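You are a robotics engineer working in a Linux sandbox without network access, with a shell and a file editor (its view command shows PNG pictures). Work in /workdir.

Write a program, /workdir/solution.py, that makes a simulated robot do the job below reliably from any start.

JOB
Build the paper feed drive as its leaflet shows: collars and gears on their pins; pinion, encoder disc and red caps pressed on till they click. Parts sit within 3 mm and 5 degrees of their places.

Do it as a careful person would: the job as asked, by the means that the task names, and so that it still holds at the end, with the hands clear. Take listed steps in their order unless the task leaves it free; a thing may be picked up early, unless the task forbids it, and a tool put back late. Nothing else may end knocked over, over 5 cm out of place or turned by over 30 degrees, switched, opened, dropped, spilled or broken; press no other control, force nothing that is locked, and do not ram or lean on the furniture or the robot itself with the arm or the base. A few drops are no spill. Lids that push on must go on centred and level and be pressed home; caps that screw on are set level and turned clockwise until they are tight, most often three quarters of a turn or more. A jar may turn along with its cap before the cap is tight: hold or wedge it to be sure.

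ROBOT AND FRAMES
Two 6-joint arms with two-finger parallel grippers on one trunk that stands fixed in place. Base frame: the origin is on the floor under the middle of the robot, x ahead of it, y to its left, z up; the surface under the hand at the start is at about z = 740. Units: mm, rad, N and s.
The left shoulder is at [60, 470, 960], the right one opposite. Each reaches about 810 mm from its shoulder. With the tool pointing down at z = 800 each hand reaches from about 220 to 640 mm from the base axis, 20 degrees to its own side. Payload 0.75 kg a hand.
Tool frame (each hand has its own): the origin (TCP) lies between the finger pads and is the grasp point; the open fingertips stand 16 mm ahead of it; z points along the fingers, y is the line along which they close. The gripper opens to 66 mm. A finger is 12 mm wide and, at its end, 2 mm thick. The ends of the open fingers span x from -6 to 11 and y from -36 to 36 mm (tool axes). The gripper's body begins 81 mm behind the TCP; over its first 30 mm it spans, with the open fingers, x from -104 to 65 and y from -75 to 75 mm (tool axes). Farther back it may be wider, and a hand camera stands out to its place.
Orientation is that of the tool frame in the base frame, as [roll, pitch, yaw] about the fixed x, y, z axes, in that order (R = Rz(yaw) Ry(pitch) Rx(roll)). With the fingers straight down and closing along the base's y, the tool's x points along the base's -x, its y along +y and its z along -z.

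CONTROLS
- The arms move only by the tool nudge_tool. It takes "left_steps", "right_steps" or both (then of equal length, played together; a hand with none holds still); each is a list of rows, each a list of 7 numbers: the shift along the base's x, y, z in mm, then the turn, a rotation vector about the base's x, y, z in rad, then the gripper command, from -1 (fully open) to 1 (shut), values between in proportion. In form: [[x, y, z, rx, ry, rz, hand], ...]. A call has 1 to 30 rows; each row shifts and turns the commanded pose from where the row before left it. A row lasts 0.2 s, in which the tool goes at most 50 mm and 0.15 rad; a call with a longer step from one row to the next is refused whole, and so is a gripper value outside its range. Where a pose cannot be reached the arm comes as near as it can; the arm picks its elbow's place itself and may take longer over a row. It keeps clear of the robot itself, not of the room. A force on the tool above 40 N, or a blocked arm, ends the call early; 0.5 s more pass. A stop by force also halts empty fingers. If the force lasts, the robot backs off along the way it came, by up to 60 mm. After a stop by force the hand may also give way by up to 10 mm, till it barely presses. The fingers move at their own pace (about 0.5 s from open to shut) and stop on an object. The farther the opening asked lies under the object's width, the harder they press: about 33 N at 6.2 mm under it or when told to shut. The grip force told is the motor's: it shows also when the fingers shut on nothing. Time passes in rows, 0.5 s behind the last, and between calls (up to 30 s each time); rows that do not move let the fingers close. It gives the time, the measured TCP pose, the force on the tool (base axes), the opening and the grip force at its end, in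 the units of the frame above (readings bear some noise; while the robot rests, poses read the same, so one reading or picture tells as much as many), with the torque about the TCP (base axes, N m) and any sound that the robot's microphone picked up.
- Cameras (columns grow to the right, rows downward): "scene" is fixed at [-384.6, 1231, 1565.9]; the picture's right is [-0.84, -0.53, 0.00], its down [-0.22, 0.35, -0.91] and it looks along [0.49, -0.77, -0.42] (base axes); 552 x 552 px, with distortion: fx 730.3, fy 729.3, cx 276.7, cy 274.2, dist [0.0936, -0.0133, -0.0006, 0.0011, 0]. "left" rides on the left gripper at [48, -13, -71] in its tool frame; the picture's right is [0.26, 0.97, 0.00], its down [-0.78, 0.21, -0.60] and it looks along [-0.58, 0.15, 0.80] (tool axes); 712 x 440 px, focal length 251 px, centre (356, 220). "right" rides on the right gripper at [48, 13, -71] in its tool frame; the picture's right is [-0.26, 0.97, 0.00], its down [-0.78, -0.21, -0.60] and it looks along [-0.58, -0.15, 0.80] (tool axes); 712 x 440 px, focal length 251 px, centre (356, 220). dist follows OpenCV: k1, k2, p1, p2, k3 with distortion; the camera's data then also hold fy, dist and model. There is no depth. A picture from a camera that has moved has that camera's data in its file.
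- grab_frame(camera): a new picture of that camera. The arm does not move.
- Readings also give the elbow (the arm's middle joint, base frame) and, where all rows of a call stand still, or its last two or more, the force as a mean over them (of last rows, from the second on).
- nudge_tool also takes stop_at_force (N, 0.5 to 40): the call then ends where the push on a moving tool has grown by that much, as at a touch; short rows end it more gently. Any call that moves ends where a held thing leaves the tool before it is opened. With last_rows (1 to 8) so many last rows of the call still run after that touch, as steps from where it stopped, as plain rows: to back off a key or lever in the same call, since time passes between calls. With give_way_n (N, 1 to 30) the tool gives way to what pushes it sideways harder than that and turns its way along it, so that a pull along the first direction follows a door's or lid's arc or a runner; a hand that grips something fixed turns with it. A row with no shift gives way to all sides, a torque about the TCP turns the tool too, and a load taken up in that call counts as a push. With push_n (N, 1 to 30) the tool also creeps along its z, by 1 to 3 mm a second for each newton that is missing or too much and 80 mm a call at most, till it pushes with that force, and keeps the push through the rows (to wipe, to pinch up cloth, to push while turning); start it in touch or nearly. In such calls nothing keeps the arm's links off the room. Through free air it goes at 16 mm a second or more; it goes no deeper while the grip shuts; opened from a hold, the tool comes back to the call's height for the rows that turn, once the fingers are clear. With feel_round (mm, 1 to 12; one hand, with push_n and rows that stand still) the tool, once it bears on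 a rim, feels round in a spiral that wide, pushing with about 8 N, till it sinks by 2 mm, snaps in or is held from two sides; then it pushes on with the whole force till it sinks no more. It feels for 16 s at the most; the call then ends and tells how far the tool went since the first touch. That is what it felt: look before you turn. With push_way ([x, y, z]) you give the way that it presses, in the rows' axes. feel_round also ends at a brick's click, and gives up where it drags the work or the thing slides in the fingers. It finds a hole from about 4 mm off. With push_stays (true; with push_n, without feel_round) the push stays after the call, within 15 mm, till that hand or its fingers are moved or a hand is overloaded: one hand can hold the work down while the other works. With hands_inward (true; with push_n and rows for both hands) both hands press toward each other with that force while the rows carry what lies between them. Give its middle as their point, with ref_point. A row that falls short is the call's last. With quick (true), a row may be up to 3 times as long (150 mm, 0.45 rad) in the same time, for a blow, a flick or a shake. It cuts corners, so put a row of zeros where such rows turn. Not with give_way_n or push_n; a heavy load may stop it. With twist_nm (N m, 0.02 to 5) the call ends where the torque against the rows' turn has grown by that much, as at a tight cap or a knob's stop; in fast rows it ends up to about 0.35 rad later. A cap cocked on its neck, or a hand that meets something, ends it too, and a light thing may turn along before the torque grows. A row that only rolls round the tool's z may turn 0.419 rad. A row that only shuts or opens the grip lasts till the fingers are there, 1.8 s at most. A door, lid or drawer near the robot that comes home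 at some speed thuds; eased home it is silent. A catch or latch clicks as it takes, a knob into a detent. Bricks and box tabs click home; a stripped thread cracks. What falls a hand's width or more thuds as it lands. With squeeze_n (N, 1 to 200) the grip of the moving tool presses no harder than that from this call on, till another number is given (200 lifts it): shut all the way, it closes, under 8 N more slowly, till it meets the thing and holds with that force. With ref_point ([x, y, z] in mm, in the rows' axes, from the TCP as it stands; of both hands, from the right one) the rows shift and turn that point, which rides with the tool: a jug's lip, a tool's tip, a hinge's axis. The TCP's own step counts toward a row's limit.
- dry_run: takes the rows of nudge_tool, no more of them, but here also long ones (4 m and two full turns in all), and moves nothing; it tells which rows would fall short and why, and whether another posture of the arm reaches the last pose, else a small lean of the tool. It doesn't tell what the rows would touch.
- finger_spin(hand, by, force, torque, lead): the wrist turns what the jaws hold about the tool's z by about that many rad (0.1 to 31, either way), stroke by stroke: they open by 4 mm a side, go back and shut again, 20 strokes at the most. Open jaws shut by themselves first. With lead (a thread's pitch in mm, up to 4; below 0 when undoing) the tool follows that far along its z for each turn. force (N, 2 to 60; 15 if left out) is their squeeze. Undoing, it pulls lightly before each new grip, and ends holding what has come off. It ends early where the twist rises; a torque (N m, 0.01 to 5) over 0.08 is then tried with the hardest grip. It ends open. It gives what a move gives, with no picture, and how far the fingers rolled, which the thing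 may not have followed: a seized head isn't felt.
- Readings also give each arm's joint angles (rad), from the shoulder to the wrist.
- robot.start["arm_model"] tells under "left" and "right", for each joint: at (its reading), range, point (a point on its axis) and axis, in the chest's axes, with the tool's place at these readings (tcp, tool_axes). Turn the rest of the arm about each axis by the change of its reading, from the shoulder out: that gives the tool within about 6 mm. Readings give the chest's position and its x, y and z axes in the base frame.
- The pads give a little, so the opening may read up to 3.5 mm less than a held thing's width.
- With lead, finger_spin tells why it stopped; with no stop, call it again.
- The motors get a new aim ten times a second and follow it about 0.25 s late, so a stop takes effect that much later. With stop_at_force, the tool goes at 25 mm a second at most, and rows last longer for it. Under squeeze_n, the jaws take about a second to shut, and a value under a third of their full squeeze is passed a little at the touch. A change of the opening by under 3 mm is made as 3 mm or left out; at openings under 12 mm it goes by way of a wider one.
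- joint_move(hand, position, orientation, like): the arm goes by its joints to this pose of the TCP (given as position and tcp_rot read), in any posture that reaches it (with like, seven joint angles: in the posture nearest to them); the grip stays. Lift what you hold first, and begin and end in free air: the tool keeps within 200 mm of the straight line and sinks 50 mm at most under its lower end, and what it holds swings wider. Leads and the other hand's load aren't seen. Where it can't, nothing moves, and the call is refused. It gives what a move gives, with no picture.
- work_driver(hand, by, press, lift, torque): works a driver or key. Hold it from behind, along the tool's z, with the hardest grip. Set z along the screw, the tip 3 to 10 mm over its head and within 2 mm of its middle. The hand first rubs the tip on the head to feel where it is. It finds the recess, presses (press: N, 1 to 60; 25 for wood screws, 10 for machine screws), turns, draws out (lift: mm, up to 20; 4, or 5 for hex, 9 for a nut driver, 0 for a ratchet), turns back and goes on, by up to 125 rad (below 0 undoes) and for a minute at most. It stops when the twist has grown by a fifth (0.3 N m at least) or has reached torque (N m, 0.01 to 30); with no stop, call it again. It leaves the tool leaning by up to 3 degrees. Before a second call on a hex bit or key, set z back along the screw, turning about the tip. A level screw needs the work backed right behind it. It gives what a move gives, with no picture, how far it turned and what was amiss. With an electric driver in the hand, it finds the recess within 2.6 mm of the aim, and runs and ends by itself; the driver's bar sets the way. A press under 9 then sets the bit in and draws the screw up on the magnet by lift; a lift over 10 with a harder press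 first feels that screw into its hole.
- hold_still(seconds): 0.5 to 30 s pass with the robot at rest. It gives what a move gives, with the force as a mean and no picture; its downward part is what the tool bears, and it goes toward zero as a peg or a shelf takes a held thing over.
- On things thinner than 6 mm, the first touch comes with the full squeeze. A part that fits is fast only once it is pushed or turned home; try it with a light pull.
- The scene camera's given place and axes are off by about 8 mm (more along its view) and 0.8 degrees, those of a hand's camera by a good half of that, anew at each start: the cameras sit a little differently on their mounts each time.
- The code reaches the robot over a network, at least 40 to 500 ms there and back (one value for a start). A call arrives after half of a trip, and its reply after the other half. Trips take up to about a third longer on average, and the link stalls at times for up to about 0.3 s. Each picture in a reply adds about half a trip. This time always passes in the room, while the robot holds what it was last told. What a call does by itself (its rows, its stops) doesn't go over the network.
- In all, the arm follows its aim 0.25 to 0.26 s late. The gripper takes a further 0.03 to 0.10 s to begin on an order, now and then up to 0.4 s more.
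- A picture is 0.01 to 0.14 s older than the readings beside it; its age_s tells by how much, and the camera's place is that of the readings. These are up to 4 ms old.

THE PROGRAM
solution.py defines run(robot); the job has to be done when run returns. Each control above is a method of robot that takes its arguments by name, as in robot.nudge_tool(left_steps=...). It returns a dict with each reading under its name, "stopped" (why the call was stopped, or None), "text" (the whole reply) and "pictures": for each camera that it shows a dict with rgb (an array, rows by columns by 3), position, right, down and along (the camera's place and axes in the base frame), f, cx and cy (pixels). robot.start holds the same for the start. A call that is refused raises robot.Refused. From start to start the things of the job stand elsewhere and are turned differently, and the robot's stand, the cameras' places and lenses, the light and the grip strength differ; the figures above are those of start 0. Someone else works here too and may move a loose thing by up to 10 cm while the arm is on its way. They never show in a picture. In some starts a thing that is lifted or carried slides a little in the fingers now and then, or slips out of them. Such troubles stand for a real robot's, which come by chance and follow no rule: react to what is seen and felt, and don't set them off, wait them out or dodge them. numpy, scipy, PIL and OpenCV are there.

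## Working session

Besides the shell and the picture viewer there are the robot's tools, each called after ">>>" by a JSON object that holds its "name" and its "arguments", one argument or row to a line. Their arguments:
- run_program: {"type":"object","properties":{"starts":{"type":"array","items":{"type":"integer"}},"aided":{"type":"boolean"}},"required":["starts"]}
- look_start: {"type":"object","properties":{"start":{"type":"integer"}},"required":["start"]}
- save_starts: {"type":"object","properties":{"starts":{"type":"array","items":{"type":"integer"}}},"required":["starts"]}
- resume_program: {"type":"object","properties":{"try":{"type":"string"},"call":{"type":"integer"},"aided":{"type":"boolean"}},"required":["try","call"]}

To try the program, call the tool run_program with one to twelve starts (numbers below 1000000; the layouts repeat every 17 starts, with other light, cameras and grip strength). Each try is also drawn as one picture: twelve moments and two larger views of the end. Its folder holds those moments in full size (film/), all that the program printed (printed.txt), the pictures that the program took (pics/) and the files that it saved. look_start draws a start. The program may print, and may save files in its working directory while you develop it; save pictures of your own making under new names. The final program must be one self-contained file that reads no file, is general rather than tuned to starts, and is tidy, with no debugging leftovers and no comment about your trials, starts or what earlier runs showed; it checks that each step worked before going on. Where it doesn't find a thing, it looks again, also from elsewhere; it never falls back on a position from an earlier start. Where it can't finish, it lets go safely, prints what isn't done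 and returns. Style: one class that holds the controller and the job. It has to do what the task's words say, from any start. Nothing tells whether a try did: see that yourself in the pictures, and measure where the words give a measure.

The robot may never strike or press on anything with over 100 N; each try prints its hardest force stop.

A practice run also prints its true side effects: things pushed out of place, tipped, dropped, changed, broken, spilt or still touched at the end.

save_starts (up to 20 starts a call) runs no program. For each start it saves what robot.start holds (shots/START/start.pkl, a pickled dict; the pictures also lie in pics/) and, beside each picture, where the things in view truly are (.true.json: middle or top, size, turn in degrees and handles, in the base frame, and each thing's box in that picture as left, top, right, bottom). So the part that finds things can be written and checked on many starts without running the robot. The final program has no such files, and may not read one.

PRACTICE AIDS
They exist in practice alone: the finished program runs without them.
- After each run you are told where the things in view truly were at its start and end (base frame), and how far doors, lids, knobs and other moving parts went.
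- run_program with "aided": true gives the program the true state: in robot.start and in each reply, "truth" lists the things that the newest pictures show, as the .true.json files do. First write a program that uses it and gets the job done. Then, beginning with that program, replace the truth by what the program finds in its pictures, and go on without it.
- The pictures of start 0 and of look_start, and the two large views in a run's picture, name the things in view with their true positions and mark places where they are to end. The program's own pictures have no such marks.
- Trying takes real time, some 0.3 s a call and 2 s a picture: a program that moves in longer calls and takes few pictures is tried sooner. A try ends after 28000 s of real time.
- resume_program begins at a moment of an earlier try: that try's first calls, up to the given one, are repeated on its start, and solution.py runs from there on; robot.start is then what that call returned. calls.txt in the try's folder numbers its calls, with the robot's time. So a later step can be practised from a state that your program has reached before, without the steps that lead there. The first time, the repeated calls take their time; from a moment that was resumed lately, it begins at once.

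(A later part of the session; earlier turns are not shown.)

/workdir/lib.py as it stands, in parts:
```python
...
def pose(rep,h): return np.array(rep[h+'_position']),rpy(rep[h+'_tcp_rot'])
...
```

>>> {"name": "run_program", "arguments": {
  "starts": [34,35,37,39,40,41,42,43,45,47,48,50],
  "aided": true
}}

```text
start 34: the program ran to its end; ended at 75 s after 36 calls; force stops 0; side effects: none; picture: runs/016_start34/film.png
truly, at the start (base frame, mm): white gear middle [391.0, -246.0, 755.0], turned 90.0 degrees; black gear middle [466.0, -196.0, 755.0], turned 8.0 degrees; short collar middle [476.0, 147.0, 750.0], turned 32.0 degrees; cream gear middle [550.0, 160.0, 755.0], turned -90.0 degrees; tall collar middle [565.0, 290.0, 749.0], turned -122.0 degrees; orange gear middle [401.0, -157.0, 755.0], turned -95.0 degrees; grey gear middle [562.0, 235.0, 755.0], turned -90.0 degrees; short collar middle [407.0, 251.0, 750.0], turned -25.0 degrees; green gear middle [534.0, -292.0, 755.0], turned -18.0 degrees; tall collar middle [441.0, 178.0, 755.0], turned -19.0 degrees; motor pinion middle [511.0, 240.0, 755.0], turned 9.0 degrees; encoder disc middle [432.0, 100.0, 753.0], turned -83.0 degrees; retaining cap middle [542.0, -221.0, 752.0], turned 164.0 degrees; retaining cap middle [423.0, 216.0, 752.0], turned -16.0 degrees; retaining cap middle [467.0, 227.0, 752.0], turned -155.0 degrees; retaining cap middle [406.0, 164.0, 752.0], turned 38.0 degrees
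truly, at the end (base frame, mm): white gear middle [391.0, -246.0, 755.0], turned 90.0 degrees; black gear middle [466.0, -196.0, 755.0], turned 8.0 degrees; short collar middle [476.0, 147.0, 750.0], turned 32.0 degrees; cream gear middle [550.0, 160.0, 755.0], turned -90.0 degrees; tall collar middle [565.0, 290.0, 749.0], turned -122.0 degrees; orange gear middle [401.0, -157.0, 755.0], turned -95.0 degrees; grey gear middle [562.0, 235.0, 755.0], turned -90.0 degrees; short collar middle [407.0, 251.0, 750.0], turned -25.0 degrees; green gear middle [534.0, -292.0, 755.0], turned -18.0 degrees; tall collar middle [441.0, 178.0, 755.0], turned -19.0 degrees; motor pinion middle [511.0, 240.0, 755.0], turned 9.0 degrees; encoder disc middle [432.0, 100.0, 753.0], turned -83.0 degrees; retaining cap middle [542.0, -221.0, 752.0], turned 164.0 degrees; retaining cap middle [423.0, 216.0, 752.0], turned -16.0 degrees; retaining cap middle [467.0, 227.0, 752.0], turned -155.0 degrees; retaining cap middle [406.0, 164.0, 752.0], turned 38.0 degrees

start 35: the program ran to its end; ended at 91 s after 38 calls; force stops 0; side effects: none; picture: runs/016_start35/film.png
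truly, at the start (base frame, mm): white gear middle [413.0, -242.0, 755.0], turned -151.0 degrees; black gear middle [537.0, -146.0, 755.0], turned -157.0 degrees; short collar middle [424.0, 289.0, 750.0], turned 28.0 degrees; cream gear middle [550.0, 210.0, 755.0], turned -90.0 degrees; tall collar middle [376.0, 57.0, 755.0], turned 80.0 degrees; orange gear middle [428.0, -177.0, 755.0], turned -91.0 degrees; grey gear middle [562.0, 285.0, 755.0], turned -90.0 degrees; short collar middle [392.0, 96.0, 750.0], turned 151.0 degrees; green gear middle [569.0, -245.0, 755.0], turned -59.0 degrees; tall collar middle [434.0, 345.0, 749.0], turned 168.0 degrees; motor pinion middle [376.0, 232.0, 755.0], turned -118.0 degrees; encoder disc middle [378.0, 294.0, 753.0], turned -128.0 degrees; retaining cap middle [439.0, 123.0, 752.0], turned -113.0 degrees; retaining cap middle [382.0, -121.0, 752.0], turned -170.0 degrees; retaining cap middle [421.0, 234.0, 752.0], turned 38.0 degrees; retaining cap middle [387.0, -10.0, 752.0], turned -73.0 degrees
truly, at the end (base frame, mm): white gear middle [413.0, -242.0, 755.0], turned -151.0 degrees; black gear middle [537.0, -146.0, 755.0], turned -157.0 degrees; short collar middle [424.0, 289.0, 750.0], turned 28.0 degrees; cream gear middle [550.0, 210.0, 755.0], turned -90.0 degrees; orange gear middle [428.0, -177.0, 755.0], turned -91.0 degrees; grey gear middle [562.0, 285.0, 755.0], turned -90.0 degrees; short collar middle [392.0, 96.0, 750.0], turned 151.0 degrees; green gear middle [569.0, -245.0, 755.0], turned -59.0 degrees; tall collar middle [434.0, 345.0, 749.0], turned 168.0 degrees; motor pinion middle [376.0, 232.0, 755.0], turned -118.0 degrees; encoder disc middle [378.0, 294.0, 753.0], turned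 -128.0 degrees; retaining cap middle [439.0, 123.0, 752.0], turned -113.0 degrees; retaining cap middle [382.0, -121.0, 752.0], turned -170.0 degrees; retaining cap middle [421.0, 234.0, 752.0], turned 38.0 degrees; retaining cap middle [387.0, -10.0, 752.0], turned -73.0 degrees; retaining cap middle [417.0, 13.0, 752.0], turned -133.0 degrees

start 37: the program ran to its end; ended at 84 s after 42 calls; force stops 0; side effects: none; picture: runs/016_start37/film.png
truly, at the start (base frame, mm): white gear middle [607.0, -105.0, 755.0], turned -90.0 degrees; black gear middle [520.0, -110.0, 755.0], turned -90.0 degrees; short collar middle [504.0, 361.0, 750.0], turned 16.0 degrees; cream gear middle [600.0, 260.0, 755.0], turned -90.0 degrees; tall collar middle [440.0, 315.0, 755.0], turned -161.0 degrees; orange gear middle [435.0, -123.0, 755.0], turned 33.0 degrees; grey gear middle [467.0, 241.0, 755.0], turned 79.0 degrees; short collar middle [499.0, 295.0, 750.0], turned 44.0 degrees; green gear middle [591.0, -185.0, 755.0], turned -63.0 degrees; tall collar middle [428.0, 357.0, 755.0], turned 12.0 degrees; motor pinion middle [641.0, 322.0, 755.0], turned 9.0 degrees; encoder disc middle [435.0, 130.0, 753.0], turned 3.0 degrees; retaining cap middle [530.0, 312.0, 752.0], turned 65.0 degrees; retaining cap middle [421.0, 279.0, 752.0], turned -179.0 degrees; retaining cap middle [429.0, 44.0, 752.0], turned 41.0 degrees; retaining cap middle [478.0, -227.0, 752.0], turned -156.0 degrees
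truly, at the end (base frame, mm): white gear middle [607.0, -105.0, 755.0], turned -90.0 degrees; black gear middle [520.0, -110.0, 755.0], turned -90.0 degrees; short collar middle [504.0, 361.0, 750.0], turned 16.0 degrees; cream gear middle [600.0, 260.0, 755.0], turned -90.0 degrees; tall collar middle [440.0, 315.0, 755.0], turned -161.0 degrees; orange gear middle [435.0, -123.0, 755.0], turned 33.0 degrees; grey gear middle [467.0, 241.0, 755.0], turned 79.0 degrees; short collar middle [499.0, 295.0, 750.0], turned 44.0 degrees; green gear middle [591.0, -185.0, 755.0], turned -63.0 degrees; tall collar middle [428.0, 357.0, 755.0], turned 12.0 degrees; motor pinion middle [641.0, 322.0, 755.0], turned 9.0 degrees; encoder disc middle [435.0, 130.0, 753.0], turned 3.0 degrees; retaining cap middle [530.0, 312.0, 752.0], turned 65.0 degrees; retaining cap middle [421.0, 279.0, 752.0], turned -179.0 degrees; retaining cap middle [429.0, 44.0, 752.0], turned 41.0 degrees; retaining cap middle [478.0, -227.0, 752.0], turned -156.0 degrees

start 39: the program ran to its end; ended at 84 s after 38 calls; force stops 0; side effects: none; picture: runs/016_start39/film.png
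truly, at the start (base frame, mm): white gear middle [489.0, -219.0, 755.0], turned 125.0 degrees; black gear middle [420.0, -210.0, 755.0], turned -90.0 degrees; short collar middle [501.0, 294.0, 744.0], turned 14.0 degrees; cream gear middle [500.0, 160.0, 755.0], turned -90.0 degrees; tall collar middle [460.0, 228.0, 755.0], turned -102.0 degrees; orange gear middle [475.0, -289.0, 755.0], turned 50.0 degrees; grey gear middle [512.0, 235.0, 755.0], turned -90.0 degrees; short collar middle [329.0, 187.0, 750.0], turned 118.0 degrees; green gear middle [339.0, -259.0, 755.0], turned 86.0 degrees; tall collar middle [324.0, -35.0, 755.0], turned -1.0 degrees; motor pinion middle [377.0, 258.0, 755.0], turned 35.0 degrees; encoder disc middle [361.0, 117.0, 753.0], turned -113.0 degrees; retaining cap middle [439.0, 287.0, 746.0], turned -25.0 degrees; retaining cap middle [328.0, 51.0, 752.0], turned 86.0 degrees; retaining cap middle [346.0, 220.0, 752.0], turned -120.0 degrees; retaining cap middle [382.0, 185.0, 752.0], turned -29.0 degrees
truly, at the end (base frame, mm): white gear middle [489.0, -219.0, 755.0], turned 125.0 degrees; black gear middle [420.0, -210.0, 755.0], turned -90.0 degrees; short collar middle [501.0, 294.0, 744.0], turned 14.0 degrees; cream gear middle [500.0, 160.0, 755.0], turned -90.0 degrees; tall collar middle [460.0, 228.0, 755.0], turned -102.0 degrees; orange gear middle [475.0, -289.0, 755.0], turned 50.0 degrees; grey gear middle [512.0, 235.0, 755.0], turned -90.0 degrees; short collar middle [329.0, 187.0, 750.0], turned 118.0 degrees; green gear middle [339.0, -259.0, 755.0], turned 86.0 degrees; tall collar middle [324.0, -35.0, 755.0], turned -1.0 degrees; motor pinion middle [377.0, 258.0, 755.0], turned 35.0 degrees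; encoder disc middle [361.0, 117.0, 753.0], turned -113.0 degrees; retaining cap middle [439.0, 287.0, 746.0], turned -25.0 degrees; retaining cap middle [328.0, 51.0, 752.0], turned 86.0 degrees; retaining cap middle [346.0, 220.0, 752.0], turned -120.0 degrees; retaining cap middle [382.0, 185.0, 752.0], turned -29.0 degrees

start 40: the program ran to its end; ended at 81 s after 38 calls; force stops 0; side effects: none; picture: runs/016_start40/film.png
truly, at the start (base frame, mm): white gear middle [507.0, -155.0, 755.0], turned -90.0 degrees; black gear middle [360.0, -227.0, 755.0], turned 128.0 degrees; short collar middle [570.0, 339.0, 744.0], turned 97.0 degrees; cream gear middle [500.0, 210.0, 755.0], turned -90.0 degrees; tall collar middle [357.0, 270.0, 755.0], turned -139.0 degrees; orange gear middle [350.0, -137.0, 755.0], turned -3.0 degrees; grey gear middle [472.0, 288.0, 755.0], turned -100.0 degrees; short collar middle [393.0, 156.0, 750.0], turned 27.0 degrees; green gear middle [507.0, -238.0, 755.0], turned -90.0 degrees; tall collar middle [319.0, 175.0, 755.0], turned 60.0 degrees; motor pinion middle [392.0, 111.0, 755.0], turned 169.0 degrees; encoder disc middle [402.0, 200.0, 753.0], turned 53.0 degrees; retaining cap middle [334.0, 11.0, 752.0], turned -17.0 degrees; retaining cap middle [320.0, 270.0, 752.0], turned -30.0 degrees; retaining cap middle [390.0, 28.0, 752.0], turned 111.0 degrees; retaining cap middle [413.0, -125.0, 752.0], turned -29.0 degrees
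truly, at the end (base frame, mm): white gear middle [507.0, -155.0, 755.0], turned -90.0 degrees; black gear middle [360.0, -227.0, 755.0], turned 128.0 degrees; short collar middle [570.0, 339.0, 744.0], turned 97.0 degrees; cream gear middle [500.0, 210.0, 755.0], turned -90.0 degrees; tall collar middle [357.0, 270.0, 755.0], turned -139.0 degrees; orange gear middle [350.0, -137.0, 755.0], turned -3.0 degrees; grey gear middle [472.0, 288.0, 755.0], turned -100.0 degrees; short collar middle [393.0, 156.0, 750.0], turned 27.0 degrees; green gear middle [507.0, -238.0, 755.0], turned -90.0 degrees; tall collar middle [319.0, 175.0, 755.0], turned 60.0 degrees; motor pinion middle [392.0, 111.0, 755.0], turned 169.0 degrees; encoder disc middle [402.0, 200.0, 753.0], turned 53.0 degrees; retaining cap middle [334.0, 11.0, 752.0], turned -17.0 degrees; retaining cap middle [320.0, 270.0, 752.0], turned -30.0 degrees; retaining cap middle [390.0, 28.0, 752.0], turned 111.0 degrees; retaining cap middle [413.0, -125.0, 752.0], turned -29.0 degrees

start 41: the program ran to its end; ended at 78 s after 38 calls; force stops 0; side effects: none; picture: runs/016_start41/film.png
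truly, at the start (base frame, mm): white gear middle [441.0, -112.0, 755.0], turned 115.0 degrees; black gear middle [370.0, -110.0, 755.0], turned -90.0 degrees; short collar middle [334.0, 260.0, 750.0], turned -43.0 degrees; cream gear middle [450.0, 260.0, 755.0], turned -90.0 degrees; tall collar middle [480.0, 393.0, 749.0], turned 121.0 degrees; orange gear middle [325.0, -199.0, 755.0], turned -163.0 degrees; grey gear middle [462.0, 335.0, 755.0], turned -90.0 degrees; short collar middle [342.0, 154.0, 750.0], turned 27.0 degrees; green gear middle [433.0, -207.0, 755.0], turned -50.0 degrees; tall collar middle [358.0, 393.0, 749.0], turned -32.0 degrees; motor pinion middle [285.0, 274.0, 755.0], turned -12.0 degrees; encoder disc middle [305.0, 210.0, 753.0], turned -93.0 degrees; retaining cap middle [279.0, 364.0, 752.0], turned 155.0 degrees; retaining cap middle [275.0, 51.0, 752.0], turned -126.0 degrees; retaining cap middle [370.0, -170.0, 752.0], turned -9.0 degrees; retaining cap middle [273.0, -167.0, 752.0], turned -28.0 degrees
truly, at the end (base frame, mm): white gear middle [441.0, -112.0, 755.0], turned 115.0 degrees; black gear middle [370.0, -110.0, 755.0], turned -90.0 degrees; short collar middle [334.0, 260.0, 750.0], turned -43.0 degrees; cream gear middle [450.0, 260.0, 755.0], turned -90.0 degrees; tall collar middle [480.0, 393.0, 749.0], turned 121.0 degrees; orange gear middle [325.0, -199.0, 755.0], turned -163.0 degrees; grey gear middle [462.0, 335.0, 755.0], turned -90.0 degrees; short collar middle [342.0, 154.0, 750.0], turned 27.0 degrees; green gear middle [433.0, -207.0, 755.0], turned -50.0 degrees; tall collar middle [358.0, 393.0, 749.0], turned -32.0 degrees; motor pinion middle [285.0, 274.0, 755.0], turned -12.0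 degrees; encoder disc middle [305.0, 210.0, 753.0], turned -93.0 degrees; retaining cap middle [279.0, 364.0, 752.0], turned 155.0 degrees; retaining cap middle [275.0, 51.0, 752.0], turned -126.0 degrees; retaining cap middle [370.0, -170.0, 752.0], turned -9.0 degrees; retaining cap middle [273.0, -167.0, 752.0], turned -28.0 degrees

start 42: the program ran to its end; ended at 84 s after 38 calls; force stops 0; side effects: none; picture: runs/016_start42/film.png
truly, at the start (base frame, mm): white gear middle [557.0, -155.0, 755.0], turned -90.0 degrees; black gear middle [479.0, -205.0, 755.0], turned -62.0 degrees; short collar middle [508.0, 311.0, 750.0], turned -62.0 degrees; cream gear middle [550.0, 210.0, 755.0], turned -90.0 degrees; tall collar middle [431.0, 64.0, 755.0], turned 54.0 degrees; orange gear middle [427.0, 15.0, 755.0], turned 127.0 degrees; grey gear middle [562.0, 285.0, 755.0], turned -90.0 degrees; short collar middle [372.0, 150.0, 750.0], turned -44.0 degrees; green gear middle [557.0, -238.0, 755.0], turned -90.0 degrees; tall collar middle [454.0, 265.0, 755.0], turned -96.0 degrees; motor pinion middle [385.0, 99.0, 755.0], turned 25.0 degrees; encoder disc middle [433.0, 163.0, 753.0], turned -100.0 degrees; retaining cap middle [379.0, 292.0, 752.0], turned -35.0 degrees; retaining cap middle [621.0, 257.0, 746.0], turned -7.0 degrees; retaining cap middle [391.0, -244.0, 752.0], turned -3.0 degrees; retaining cap middle [372.0, 234.0, 752.0], turned -56.0 degrees
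truly, at the end (base frame, mm): white gear middle [557.0, -155.0, 755.0], turned -90.0 degrees; black gear middle [479.0, -205.0, 755.0], turned -62.0 degrees; short collar middle [508.0, 311.0, 750.0], turned -62.0 degrees; cream gear middle [550.0, 210.0, 755.0], turned -90.0 degrees; tall collar middle [431.0, 64.0, 755.0], turned 54.0 degrees; orange gear middle [427.0, 15.0, 755.0], turned 127.0 degrees; grey gear middle [562.0, 285.0, 755.0], turned -90.0 degrees; short collar middle [372.0, 150.0, 750.0], turned -44.0 degrees; green gear middle [557.0, -238.0, 755.0], turned -90.0 degrees; tall collar middle [454.0, 265.0, 755.0], turned -96.0 degrees; motor pinion middle [385.0, 99.0, 755.0], turned 25.0 degrees; encoder disc middle [433.0, 163.0, 753.0], turned -100.0 degrees; retaining cap middle [379.0, 292.0, 752.0], turned -35.0 degrees; retaining cap middle [621.0, 257.0, 746.0], turned -7.0 degrees; retaining cap middle [391.0, -244.0, 752.0], turned -3.0 degrees; retaining cap middle [372.0, 234.0, 752.0], turned -56.0 degrees

start 43: the program ran to its end; ended at 82 s after 42 calls; force stops 0; side effects: none; picture: runs/016_start43/film.png
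truly, at the start (base frame, mm): white gear middle [607.0, -105.0, 755.0], turned -90.0 degrees; black gear middle [520.0, -110.0, 755.0], turned -90.0 degrees; short collar middle [442.0, 387.0, 744.0], turned -144.0 degrees; cream gear middle [600.0, 260.0, 755.0], turned -90.0 degrees; tall collar middle [469.0, 240.0, 755.0], turned 118.0 degrees; orange gear middle [512.0, -188.0, 755.0], turned 141.0 degrees; grey gear middle [549.0, 342.0, 755.0], turned 33.0 degrees; short collar middle [668.0, 343.0, 744.0], turned -154.0 degrees; green gear middle [607.0, -188.0, 755.0], turned -90.0 degrees; tall collar middle [430.0, 286.0, 755.0], turned 37.0 degrees; motor pinion middle [454.0, 73.0, 755.0], turned 156.0 degrees; encoder disc middle [466.0, 191.0, 753.0], turned -4.0 degrees; retaining cap middle [498.0, 304.0, 752.0], turned -139.0 degrees; retaining cap middle [459.0, -29.0, 752.0], turned 31.0 degrees; retaining cap middle [467.0, -70.0, 752.0], turned 7.0 degrees; retaining cap middle [488.0, -24.0, 752.0], turned 92.0 degrees
truly, at the end (base frame, mm): white gear middle [607.0, -105.0, 755.0], turned -90.0 degrees; black gear middle [520.0, -110.0, 755.0], turned -90.0 degrees; short collar middle [442.0, 387.0, 744.0], turned -144.0 degrees; cream gear middle [600.0, 260.0, 755.0], turned -90.0 degrees; tall collar middle [469.0, 240.0, 755.0], turned 118.0 degrees; orange gear middle [512.0, -188.0, 755.0], turned 141.0 degrees; grey gear middle [549.0, 342.0, 755.0], turned 33.0 degrees; short collar middle [668.0, 343.0, 744.0], turned -154.0 degrees; green gear middle [607.0, -188.0, 755.0], turned -90.0 degrees; tall collar middle [430.0, 286.0, 755.0], turned 37.0 degrees; motor pinion middle [454.0, 73.0, 755.0], turned 156.0 degrees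; encoder disc middle [466.0, 191.0, 753.0], turned -4.0 degrees; retaining cap middle [498.0, 304.0, 752.0], turned -139.0 degrees; retaining cap middle [459.0, -29.0, 752.0], turned 31.0 degrees; retaining cap middle [467.0, -70.0, 752.0], turned 7.0 degrees; retaining cap middle [488.0, -24.0, 752.0], turned 92.0 degrees

start 45: the program ran to its end; ended at 77 s after 38 calls; force stops 0; side effects: none; picture: runs/016_start45/film.png
truly, at the start (base frame, mm): white gear middle [435.0, -151.0, 755.0], turned -136.0 degrees; black gear middle [528.0, -233.0, 755.0], turned -171.0 degrees; short collar middle [504.0, 154.0, 750.0], turned -15.0 degrees; cream gear middle [600.0, 160.0, 755.0], turned -90.0 degrees; tall collar middle [468.0, 344.0, 749.0], turned -142.0 degrees; orange gear middle [619.0, -316.0, 755.0], turned -131.0 degrees; grey gear middle [612.0, 235.0, 755.0], turned -90.0 degrees; short collar middle [435.0, 221.0, 750.0], turned -177.0 degrees; green gear middle [436.0, -300.0, 755.0], turned -172.0 degrees; tall collar middle [571.0, 231.0, 755.0], turned -10.0 degrees; motor pinion middle [478.0, 199.0, 755.0], turned 177.0 degrees; encoder disc middle [530.0, 198.0, 753.0], turned 23.0 degrees; retaining cap middle [498.0, -120.0, 752.0], turned 90.0 degrees; retaining cap middle [493.0, -15.0, 752.0], turned -179.0 degrees; retaining cap middle [602.0, -263.0, 752.0], turned -92.0 degrees; retaining cap middle [420.0, -39.0, 752.0], turned -100.0 degrees
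truly, at the end (base frame, mm): white gear middle [435.0, -151.0, 755.0], turned -136.0 degrees; black gear middle [528.0, -233.0, 755.0], turned -171.0 degrees; short collar middle [504.0, 154.0, 750.0], turned -15.0 degrees; cream gear middle [600.0, 160.0, 755.0], turned -90.0 degrees; tall collar middle [468.0, 344.0, 749.0], turned -142.0 degrees; orange gear middle [619.0, -316.0, 755.0], turned -131.0 degrees; grey gear middle [612.0, 235.0, 755.0], turned -90.0 degrees; short collar middle [435.0, 221.0, 750.0], turned -177.0 degrees; green gear middle [436.0, -300.0, 755.0], turned -172.0 degrees; tall collar middle [571.0, 231.0, 755.0], turned -10.0 degrees; motor pinion middle [478.0, 199.0, 755.0], turned 177.0 degrees; encoder disc middle [530.0, 198.0, 753.0], turned 23.0 degrees; retaining cap middle [498.0, -120.0, 752.0], turned 90.0 degrees; retaining cap middle [493.0, -15.0, 752.0], turned -179.0 degrees; retaining cap middle [602.0, -263.0, 752.0], turned -92.0 degrees; retaining cap middle [420.0, -39.0, 752.0], turned -100.0 degrees

start 47: the program ran to its end; ended at 77 s after 36 calls; force stops 0; side effects: none; picture: runs/016_start47/film.png
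truly, at the start (base frame, mm): white gear middle [313.0, -77.0, 755.0], turned -92.0 degrees; black gear middle [370.0, -160.0, 755.0], turned -90.0 degrees; short collar middle [411.0, 308.0, 750.0], turned 158.0 degrees; cream gear middle [450.0, 210.0, 755.0], turned -90.0 degrees; tall collar middle [517.0, 257.0, 749.0], turned 47.0 degrees; orange gear middle [289.0, -176.0, 755.0], turned -62.0 degrees; grey gear middle [462.0, 285.0, 755.0], turned -90.0 degrees; short collar middle [289.0, 303.0, 750.0], turned -133.0 degrees; green gear middle [457.0, -238.0, 755.0], turned -90.0 degrees; tall collar middle [346.0, 64.0, 755.0], turned -137.0 degrees; motor pinion middle [372.0, 190.0, 755.0], turned -90.0 degrees; encoder disc middle [300.0, 220.0, 753.0], turned 96.0 degrees; retaining cap middle [291.0, 175.0, 752.0], turned 29.0 degrees; retaining cap middle [327.0, 150.0, 752.0], turned 162.0 degrees; retaining cap middle [279.0, 337.0, 746.0], turned -109.0 degrees; retaining cap middle [336.0, -253.0, 752.0], turned 50.0 degrees
truly, at the end (base frame, mm): white gear middle [313.0, -77.0, 755.0], turned -92.0 degrees; black gear middle [370.0, -160.0, 755.0], turned -90.0 degrees; short collar middle [411.0, 308.0, 750.0], turned 158.0 degrees; cream gear middle [450.0, 210.0, 755.0], turned -90.0 degrees; tall collar middle [517.0, 257.0, 749.0], turned 47.0 degrees; orange gear middle [289.0, -176.0, 755.0], turned -62.0 degrees; grey gear middle [462.0, 285.0, 755.0], turned -90.0 degrees; short collar middle [289.0, 303.0, 750.0], turned -133.0 degrees; green gear middle [457.0, -238.0, 755.0], turned -90.0 degrees; tall collar middle [346.0, 64.0, 755.0], turned -137.0 degrees; motor pinion middle [372.0, 190.0, 755.0], turned -90.0 degrees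; encoder disc middle [300.0, 220.0, 753.0], turned 96.0 degrees; retaining cap middle [291.0, 175.0, 752.0], turned 29.0 degrees; retaining cap middle [327.0, 150.0, 752.0], turned 162.0 degrees; retaining cap middle [279.0, 337.0, 746.0], turned -109.0 degrees; retaining cap middle [336.0, -253.0, 752.0], turned 50.0 degrees

start 48: the program ran to its end; ended at 82 s after 42 calls; force stops 0; side effects: none; picture: runs/016_start48/film.png
truly, at the start (base frame, mm): white gear middle [609.0, -200.0, 755.0], turned 91.0 degrees; black gear middle [603.0, -113.0, 755.0], turned 76.0 degrees; short collar middle [476.0, 255.0, 750.0], turned 149.0 degrees; cream gear middle [525.0, 310.0, 755.0], turned 96.0 degrees; tall collar middle [551.0, 256.0, 755.0], turned -108.0 degrees; orange gear middle [538.0, -157.0, 755.0], turned -170.0 degrees; grey gear middle [612.0, 335.0, 755.0], turned -90.0 degrees; short collar middle [478.0, 104.0, 750.0], turned 49.0 degrees; green gear middle [442.0, -172.0, 755.0], turned -48.0 degrees; tall collar middle [429.0, 132.0, 755.0], turned 174.0 degrees; motor pinion middle [646.0, 397.0, 747.0], turned -40.0 degrees; encoder disc middle [431.0, 255.0, 753.0], turned -40.0 degrees; retaining cap middle [475.0, 209.0, 752.0], turned 19.0 degrees; retaining cap middle [430.0, 15.0, 752.0], turned -9.0 degrees; retaining cap middle [444.0, 336.0, 752.0], turned 78.0 degrees; retaining cap middle [434.0, -33.0, 752.0], turned -37.0 degrees
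truly, at the end (base frame, mm): white gear middle [609.0, -200.0, 755.0], turned 91.0 degrees; black gear middle [603.0, -113.0, 755.0], turned 76.0 degrees; short collar middle [476.0, 255.0, 750.0], turned 149.0 degrees; cream gear middle [525.0, 310.0, 755.0], turned 96.0 degrees; tall collar middle [551.0, 256.0, 755.0], turned -108.0 degrees; orange gear middle [538.0, -157.0, 755.0], turned -170.0 degrees; grey gear middle [612.0, 335.0, 755.0], turned -90.0 degrees; short collar middle [478.0, 104.0, 750.0], turned 49.0 degrees; green gear middle [442.0, -172.0, 755.0], turned -48.0 degrees; tall collar middle [429.0, 132.0, 755.0], turned 174.0 degrees; motor pinion middle [646.0, 397.0, 747.0], turned -40.0 degrees; encoder disc middle [431.0, 255.0, 753.0], turned -40.0 degrees; retaining cap middle [475.0, 209.0, 752.0], turned 19.0 degrees; retaining cap middle [430.0, 15.0, 752.0], turned -9.0 degrees; retaining cap middle [444.0, 336.0, 752.0], turned 78.0 degrees; retaining cap middle [434.0, -33.0, 752.0], turned -37.0 degrees

start 50: the program ran to its end; ended at 76 s after 36 calls; force stops 0; side effects: none; picture: runs/016_start50/film.png
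truly, at the start (base frame, mm): white gear middle [463.0, -149.0, 755.0], turned 98.0 degrees; black gear middle [305.0, -158.0, 755.0], turned -115.0 degrees; short collar middle [353.0, 382.0, 750.0], turned 24.0 degrees; cream gear middle [450.0, 310.0, 755.0], turned -90.0 degrees; tall collar middle [361.0, 442.0, 749.0], turned -71.0 degrees; orange gear middle [308.0, -39.0, 755.0], turned -66.0 degrees; grey gear middle [446.0, 403.0, 755.0], turned 17.0 degrees; short collar middle [280.0, 252.0, 750.0], turned 156.0 degrees; green gear middle [397.0, -92.0, 755.0], turned -7.0 degrees; tall collar middle [283.0, 394.0, 755.0], turned -38.0 degrees; motor pinion middle [277.0, 162.0, 755.0], turned -133.0 degrees; encoder disc middle [327.0, 284.0, 753.0], turned 114.0 degrees; retaining cap middle [270.0, 310.0, 752.0], turned -171.0 degrees; retaining cap middle [288.0, 56.0, 752.0], turned 75.0 degrees; retaining cap middle [269.0, 204.0, 752.0], turned -131.0 degrees; retaining cap middle [314.0, -91.0, 752.0], turned -50.0 degrees
truly, at the end (base frame, mm): white gear middle [463.0, -149.0, 755.0], turned 98.0 degrees; black gear middle [305.0, -158.0, 755.0], turned -115.0 degrees; short collar middle [353.0, 382.0, 750.0], turned 24.0 degrees; cream gear middle [450.0, 310.0, 755.0], turned -90.0 degrees; tall collar middle [361.0, 442.0, 749.0], turned -71.0 degrees; orange gear middle [308.0, -39.0, 755.0], turned -66.0 degrees; grey gear middle [446.0, 403.0, 755.0], turned 17.0 degrees; short collar middle [280.0, 252.0, 750.0], turned 156.0 degrees; green gear middle [397.0, -92.0, 755.0], turned -7.0 degrees; tall collar middle [283.0, 394.0, 755.0], turned -38.0 degrees; motor pinion middle [277.0, 162.0, 755.0], turned -133.0 degrees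; encoder disc middle [327.0, 284.0, 753.0], turned 114.0 degrees; retaining cap middle [270.0, 310.0, 752.0], turned -171.0 degrees; retaining cap middle [288.0, 56.0, 752.0], turned 75.0 degrees; retaining cap middle [269.0, 204.0, 752.0], turned -131.0 degrees; retaining cap middle [314.0, -91.0, 752.0], turned -50.0 degrees
```

```bash
cd /workdir; for d in runs/016*; do echo $d; grep -h -e look $d/out.txt | awk '{printf "%s/%s ",$3,$4}'; echo; grep -e board -e '| [^N]' -e short $d/out.txt | cut -c1-150; done
```

```text
runs/016_start34
440/0.75 440/0.75 380/0.82 435/0.64 281/0.66 60/0.85 122/0.46 128/0.55 135/0.72 545/0.7 545/0.69 402/0.75 442/0.64 309/0.62 152/0.56 173/0.65 99/0.7 
board [521.4  -21.08 745.57  -0.  ] [  1.85   5.78   1.86 -10.63  13.08 -11.08] 20.5
board [521.17 -24.51 749.37  -0.01] [  0.87   8.41 -13.82   2.27  25.73 -33.08] 31.0
board [517.98 -15.59 746.49   0.03] [ 0.61  6.11  3.47 -3.9   1.06 -3.7 ] 50.4
board [523.43 -22.4  750.2   -0.01] [  5.77   5.15  -9.87 -32.51  27.52  43.68] 60.9
runs/016_start35
521/0.71 521/0.7 378/0.82 435/0.64 295/0.65 90/0.73 80/0.66 161/0.7 365/0.55 460/0.76 460/0.77 349/0.84 436/0.69 301/0.64 191/0.71 127/0.74 62/0.67 43/0.77 
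board [522.07  26.49 745.69   0.  ] [ 1.25  1.68  1.87 18.44 -0.02  3.53] 21.7
board [521.25  25.36 747.51  -0.  ] [  0.37  -0.37   2.39  26.25  -2.5  -11.1 ] 33.6
board [530.63  20.87 746.33  -0.02] [ -0.46   3.45  -0.23 -33.23   7.79 -13.79] 56.5
board [530.2   22.73 748.19  -0.02] [ -0.95   4.81  -4.48 -28.37   8.87 -25.75] 69.0
runs/016_start37
432/0.74 430/0.74 409/0.74 456/0.61 325/0.6 268/0.6 259/0.57 386/0.47 127/0.73 483/0.68 483/0.68 354/0.73 448/0.64 274/0.63 82/0.71 80/0.74 399/0.7 95/0.8 
board [577.17  82.51 746.7    0.  ] [-0.06  1.65  0.46 -7.52 -6.81 -2.24] 20.1
board [579.24  81.81 748.27   0.01] [  0.86  10.31 -12.93  -9.49   2.59   0.92] 29.9
board [581.14  76.2  746.79  -0.02] [ -0.37   4.08   1.15 -12.34  -6.83  -4.01] 55.8
board [577.57  82.52 749.67   0.  ] [ -3.17   5.48  -6.45  12.02  -9.25 -46.61] 65.3
runs/016_start39
574/0.75 574/0.75 362/0.79 458/0.63 338/0.56 118/0.66 159/0.57 258/0.61 62/0.71 570/0.71 570/0.71 361/0.72 454/0.67 259/0.57 142/0.51 158/0.64 42/0.79 109/0.69 
board [466.3  -23.34 746.24  -0.02] [ 0.32  6.83  3.61 18.17  0.84  7.63] 20.9
board [470.54 -20.44 747.4   -0.  ] [ 3.91  6.62  0.45  0.14 13.95 43.23] 31.8
board [472.03 -17.53 745.67  -0.02] [ 1.23  5.06  2.69 19.6   4.11  3.91] 53.5
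board [469.13 -15.84 748.38   0.  ] [ -2.48  -1.29   0.54  39.25   7.56 -43.15] 64.4
runs/016_start40
565/0.7 565/0.7 358/0.81 439/0.61 196/0.58 20/0.82 38/0.62 171/0.57 65/0.62 550/0.82 550/0.83 367/0.82 460/0.66 357/0.64 100/0.63 333/0.76 237/0.78 189/0.73 
board [471.04  27.77 745.82   0.  ] [ 1.38  7.4   3.35  7.53  8.11 -1.4 ] 20.6
board [470.74  26.43 746.    -0.  ] [  0.04   6.59   1.22   9.33   7.26 -11.39] 30.7
board [474.56  25.86 746.23  -0.  ] [  0.05   5.29  -0.06 -30.52  10.29 -12.54] 52.5
board [477.03  24.38 749.11  -0.02] [  4.5    4.31  -6.2  -42.37  20.92   4.62] 62.7
runs/016_start41
558/0.77 559/0.76 365/0.82 459/0.65 102/0.81 41/0.77 74/0.72 53/0.85 187/0.54 657/0.71 657/0.72 346/0.78 479/0.64 325/0.71 125/0.62 139/0.64 223/0.6 46/0.71 
board [437.64  92.31 749.17   0.02] [ -2.25   1.2   -3.83 -65.04 -27.12 -14.48] 19.9
board [439.36  91.38 747.02   0.02] [ -0.04  10.21  -6.64 -78.57 -27.92   5.57] 30.1
board [406.87  90.28 746.07   0.04] [ 0.33  9.35  7.09 37.13  5.11 16.39] 50.1
board [411.97  89.37 751.24   0.02] [  1.13   8.35 -10.2   33.8   37.2   31.59] 59.8
runs/016_start42
513/0.61 513/0.62 409/0.77 461/0.67 297/0.59 147/0.61 83/0.5 60/0.57 328/0.54 539/0.76 540/0.73 228/0.87 468/0.69 291/0.66 59/0.74 311/0.66 183/0.64 89/0.83 
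board [517.4   20.79 746.12  -0.01] [ 3.22 12.82  5.68  7.4   7.17 -6.01] 21.4
board [514.    22.06 749.74  -0.01] [  1.     0.66  -0.11  31.81  29.18 -32.41] 32.6
board [513.25  44.38 746.66   0.05] [  0.21   0.49   1.73  55.47 -23.38  27.6 ] 54.1
board [520.75  41.39 749.76   0.02] [  8.75   9.12 -16.2   23.37  -7.34  79.56] 64.8
runs/016_start43
420/0.77 421/0.79 399/0.81 447/0.64 316/0.61 50/0.66 158/0.44 66/0.77 189/0.73 480/0.82 482/0.82 346/0.82 453/0.71 289/0.67 77/0.71 166/0.74 45/0.76 52/0.62 
board [580.65  86.14 747.97   0.  ] [ -1.59   4.13   0.24 -43.91  -9.28 -10.81] 20.6
board [582.87  88.28 750.29   0.01] [ -0.74   6.67  -8.81 -51.87   0.22   8.73] 30.6
board [587.    67.18 746.98  -0.03] [  0.23   2.21  -1.61 -39.97 -10.19 -15.65] 56.2
board [587.63  72.54 747.8   -0.01] [ -1.05   9.05  -3.49 -35.61 -23.41 -34.65] 65.8
runs/016_start45
299/0.66 299/0.66 378/0.74 434/0.53 284/0.6 51/0.65 266/0.57 165/0.71 421/0.54 324/0.78 324/0.78 382/0.77 445/0.67 323/0.57 170/0.53 241/0.65 53/0.69 44/0.83 
board [582.57 -12.06 747.07   0.01] [ -1.28   3.74   0.14 -57.3    4.03 -23.  ] 20.2
board [583.11  -9.47 748.72   0.02] [  1.85   9.46 -11.83 -53.54  20.3  -13.21] 29.9
board [570.79 -11.57 747.3    0.03] [ -0.12   6.15   3.16   0.64 -10.66   2.96] 50.0
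board [574.27 -19.99 752.49  -0.  ] [  4.18   1.47 -10.11 -14.97  21.51  37.98] 59.6
runs/016_start47
662/0.65 663/0.66 220/0.87 448/0.61 114/0.64 205/0.66 141/0.72 212/0.44 314/0.61 633/0.75 633/0.74 317/0.8 442/0.63 342/0.71 57/0.75 61/0.74 47/0.69 
board [419.04  30.83 743.95   0.  ] [ 1.37 -1.37  1.16 34.66 17.54  6.22] 20.6
board [424.    23.84 745.15  -0.  ] [  0.52  24.25 -19.77  36.21  13.15  -5.19] 31.1
board [434.88  17.61 746.27  -0.04] [ -2.38   7.09   2.29 -61.75  24.65 -24.68] 52.7
board [430.67  20.41 743.98  -0.02] [ -7.65  11.31  12.51 -40.3    5.23 -60.69] 62.7
runs/016_start48
408/0.69 409/0.7 395/0.69 445/0.56 325/0.62 148/0.53 236/0.5 351/0.57 96/0.8 461/0.76 461/0.76 356/0.8 446/0.67 292/0.6 171/0.72 142/0.72 41/0.49 214/0.85 
board [579.47  82.47 746.89   0.02] [-0.53  1.53  0.26 -6.89 -8.24  0.83] 19.8
board [578.33  76.   749.67  -0.  ] [ -2.48   3.34  -8.92  21.07  -3.2  -39.22] 29.3
board [568.86  84.7  746.75   0.03] [-0.15  6.76  2.99 -4.13 -3.46 -1.34] 54.7
board [575.86  79.35 750.45  -0.  ] [  3.99   9.67 -13.98 -33.91  19.42  46.02] 64.1
runs/016_start50
447/0.63 448/0.64 327/0.76 337/0.64 88/0.78 71/0.69 224/0.44 192/0.63 120/0.55 671/0.73 670/0.74 365/0.73 432/0.66 259/0.76 58/0.38 258/0.65 53/0.7 
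board [437.86 144.01 748.75   0.05] [ -2.27  -2.65  -5.32 -52.75 -29.14  -8.75] 20.4
board [441.67 140.03 747.38   0.03] [ -3.43   8.02  -4.76 -53.   -42.7  -21.31] 31.2
board [413.36 143.25 744.52  -0.  ] [ 1.46  2.05  4.79 73.21  7.65 28.  ] 51.1
board [408.16 145.03 750.41   0.02] [ -3.55  -3.61  -7.96 104.9   16.28 -24.32] 61.5
```

```bash
cd /workdir
for d in runs/016_start34 runs/016_start47 runs/016_start50; do grep -h -e look -e station -e close $d/out.txt | cut -c1-110; done | head -100
```

```text
   look l 440 0.75 [  1.99 -24.37  -3.5 ] [ 1.6  -0.12 -0.6 ]
   look l 440 0.75 [-0.06 -0.02 -0.27] [ 0.05  0.07 -0.  ]
station -70 40 -0.15 [ 1.05  0.46  1.71 -0.78  0.57 -1.84]
   look l 380 0.82 [ 1.88  0.42 -0.72] [ 0.21 -0.04  0.36]
station -30 200 -0.13 [ 0.84  0.27  2.04 -0.95  0.5  -1.61]
   look l 435 0.64 [-0.45  0.8  -0.75] [ 0.09 -0.01 -0.  ]
station -60 330 -0.12 [ 0.7   0.05  2.36 -1.1   0.49 -1.37]
   look l 281 0.66 [ 0.43 -0.12  0.4 ] [ 0.09 -0.1  -0.04]
close [ 43.83 314.51  55.  ] 0.06999999999999999
   look l 60 0.85 [ 0.59 -1.32  1.2 ] [-0.16 -0.11  0.1 ]
close [-10.17 264.51  55.  ] 0.06999999999999999
   look l 122 0.46 [-0.21 -0.45  0.07] [ 0.2   0.03 -0.4 ]
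close [-54.17 251.51  55.  ] 0.06999999999999999
   look l 128 0.55 [-0.33  0.59 -0.69] [0.18 0.16 0.02]
close [-80.17 202.51  55.  ] 0.06999999999999999
   look l 135 0.72 [ 0.08 -0.07 -0.17] [-0.11 -0.01  0.12]
   look r 545 0.7 [ 1.63  6.83 -4.51] [-0.72  0.14  0.2 ]
   look r 545 0.69 [-0.03 -0.02 -0.1 ] [-0. -0. -0.]
station -70 40 -0.15 [ 1.04  0.39  1.85 -0.87  0.55 -1.73]
   look r 402 0.75 [1.01 2.78 3.25] [ 0.56 -0.85  0.16]
station -30 200 -0.13 [ 0.79  0.23  2.13 -0.99  0.5  -1.56]
   look r 442 0.64 [ 2.04 -0.01 -0.55] [-0.04 -0.24  0.15]
station -60 330 -0.13 [ 0.64  0.03  2.42 -1.11  0.5  -1.36]
   look r 309 0.62 [ 0.24 -0.11  0.1 ] [-0.21 -0.11  0.16]
close [  10.57 -269.6    55.  ] 0.06999999999999999
   look r 152 0.56 [ 0.23 -0.36  0.4 ] [-0.07 -0.07  0.1 ]
close [  18.57 -198.6    55.  ] 0.06999999999999999
   look r 173 0.65 [-0.39  0.31 -0.75] [ 0.26  0.01 -0.07]
close [-122.43 -134.6    55.  ] 0.06999999999999999
   look r 99 0.7 [-0.47 -0.77 -0.26] [-0.13  0.12 -0.2 ]
close [-47.43 169.4   55.  ] 3.651315957484471
   look l 662 0.65 [10.95  0.8  -0.67] [-0.45  1.88 -0.46]
   look l 663 0.66 [ 0.33  0.12 -0.08] [0.01 0.07 0.01]
station -70 40 -0.09 [ 1.13  0.29  2.01 -0.67  0.52 -1.95]
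   look l 220 0.87 [-2.48 -1.96 -2.69] [-0.22 -0.03 -0.16]
station -30 200 -0.07 [ 0.96  0.16  2.2  -0.78  0.69 -1.44]
   look l 448 0.61 [ 1.03 -1.11 -1.47] [-0.41 -0.05 -0.15]
station -60 330 -0.03 [ 0.4  -0.07  2.38 -0.13  0.64 -2.78]
   look l 114 0.64 [-3.08  2.66 -1.7 ] [ 0.48  0.68 -0.11]
close [-145.    313.16   55.  ] 0.4039731713360182
   look l 205 0.66 [ 0.26 -2.35  1.18] [-0.84 -0.36 -0.13]
close [-135.    279.16   55.  ] 0.27797927222404384
   look l 141 0.72 [ 0.39 -0.12 -0.03] [-0.14 -0.07  0.17]
close [ 93.   233.16  55.  ] 0.16839840540700876
   look l 212 0.44 [1.88 1.43 1.42] [ 0.18 -0.33 -0.37]
close [ 26.   186.16  55.  ] 0.06999999999999999
   look l 314 0.61 [-1.15 -0.98 -2.65] [-0.36  0.15  0.11]
   look r 633 0.75 [-7.1  20.54 -3.33] [-3.99 -2.47 -0.67]
   look r 633 0.74 [-0.47  0.   -1.08] [-0.04 -0.02 -0.01]
station -70 40 -0.13 [ 1.22  0.32  1.97 -0.88  0.5  -1.62]
   look r 317 0.8 [-0.23 -1.31 -3.16] [-0.81  0.39 -0.06]
station -30 200 -0.11 [ 1.14  0.21  2.15 -0.9   0.76 -1.16]
   look r 442 0.63 [-0.94 -0.06 -1.28] [ 0.17  0.53 -0.21]
station -60 330 -0.08 [ 1.09 -0.01  2.47 -0.93  0.8  -0.94]
   look r 342 0.71 [-0.76 -0.33 -0.04] [-0.01  0.1  -0.01]
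close [ -94.67 -273.41   55.  ] 0.2563071622951369
   look r 57 0.75 [0.96 1.26 1.11] [ 0.27 -0.18  0.06]
close [-141.67 -196.41   55.  ] 0.22946685091314023
   look r 61 0.74 [ 0.05  0.7  -0.27] [ 0.19 -0.04  0.09]
close [-117.67  -97.41   55.  ] 0.18000000000000002
   look r 47 0.69 [ 0.12 -0.28 -0.01] [-0.05 -0.08  0.19]
close [-103.67  129.59   55.  ] 3.560843303126845
   look l 447 0.63 [-12.35  -0.26   5.72] [-0.19 -3.22  0.22]
   look l 448 0.64 [-0.45  0.29 -0.54] [-0.02 -0.12  0.01]
station -70 40 -0.14 [ 1.1   0.04  2.41 -1.1   0.54 -1.31]
   look l 327 0.76 [-6.09 -0.83 -1.9 ] [0.15 0.77 0.16]
station -30 200 -0.11 [ 0.89  0.05  2.41 -0.94  0.83 -1.03]
   look l 337 0.64 [ 0.26  0.84 -0.4 ] [ 0.31 -0.23 -0.1 ]
station -60 330 -0.08 [ 0.66  0.11  2.3  -0.68  1.1  -0.8 ]
   look l 88 0.78 [-0.91  0.44  0.27] [ 0.17 -0.03  0.1 ]
close [-80.67 301.97  55.  ] 0.12
   look l 71 0.69 [ 0.63  0.32 -0.19] [ 0.   -0.02 -0.  ]
close [-158.67  253.97   55.  ] 0.6069780714881294
   look l 224 0.44 [-0.57 -0.58 -0.71] [-0.07 -0.1  -0.43]
close [  8.33 169.97  55.  ] 0.06999999999999999
   look l 192 0.63 [-0.69  0.13 -0.07] [-0.1  -0.02  0.22]
close [-114.67  143.97   55.  ] 0.22581616147217431
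   look l 120 0.55 [ 0.1  -0.8   0.18] [-0.13 -0.09 -0.17]
   look r 671 0.73 [ 21.14 -10.5   -3.99] [2.53 3.81 0.34]
   look r 670 0.74 [-0.11 -0.31 -0.94] [0.05 0.08 0.02]
station -70 40 -0.15 [ 1.3   0.58  1.51 -0.78  0.63 -1.99]
   look r 365 0.73 [4.76 2.43 0.95] [-0.28  0.12 -0.52]
station -30 200 -0.14 [ 1.16  0.28  2.03 -1.06  0.52 -1.61]
   look r 432 0.66 [ 0.71 -0.35 -1.09] [-0.24 -0.16 -0.15]
station -60 330 -0.12 [ 1.13 -0.    2.45 -1.24  0.51 -1.3 ]
   look r 259 0.76 [-0.66  0.31 -0.11] [-0.07  0.06  0.06]
close [-103.16 -303.03   55.  ] 0.22000000000000003
   look r 58 0.38 [-0.77  0.46  0.34] [0.07 0.06 0.26]
close [ -11.16 -237.03   55.  ] 0.06999999999999999
   look r 258 0.65 [-0.16 -0.74 -1.02] [-0.05  0.09 -0.19]
close [-100.16 -184.03   55.  ] 0.18000000000000002
   look r 53 0.7 [-1.17  0.1   0.88] [-0.02  0.17 -0.02]
close [-131.16   16.97   55.  ] 1.64396372245081
```

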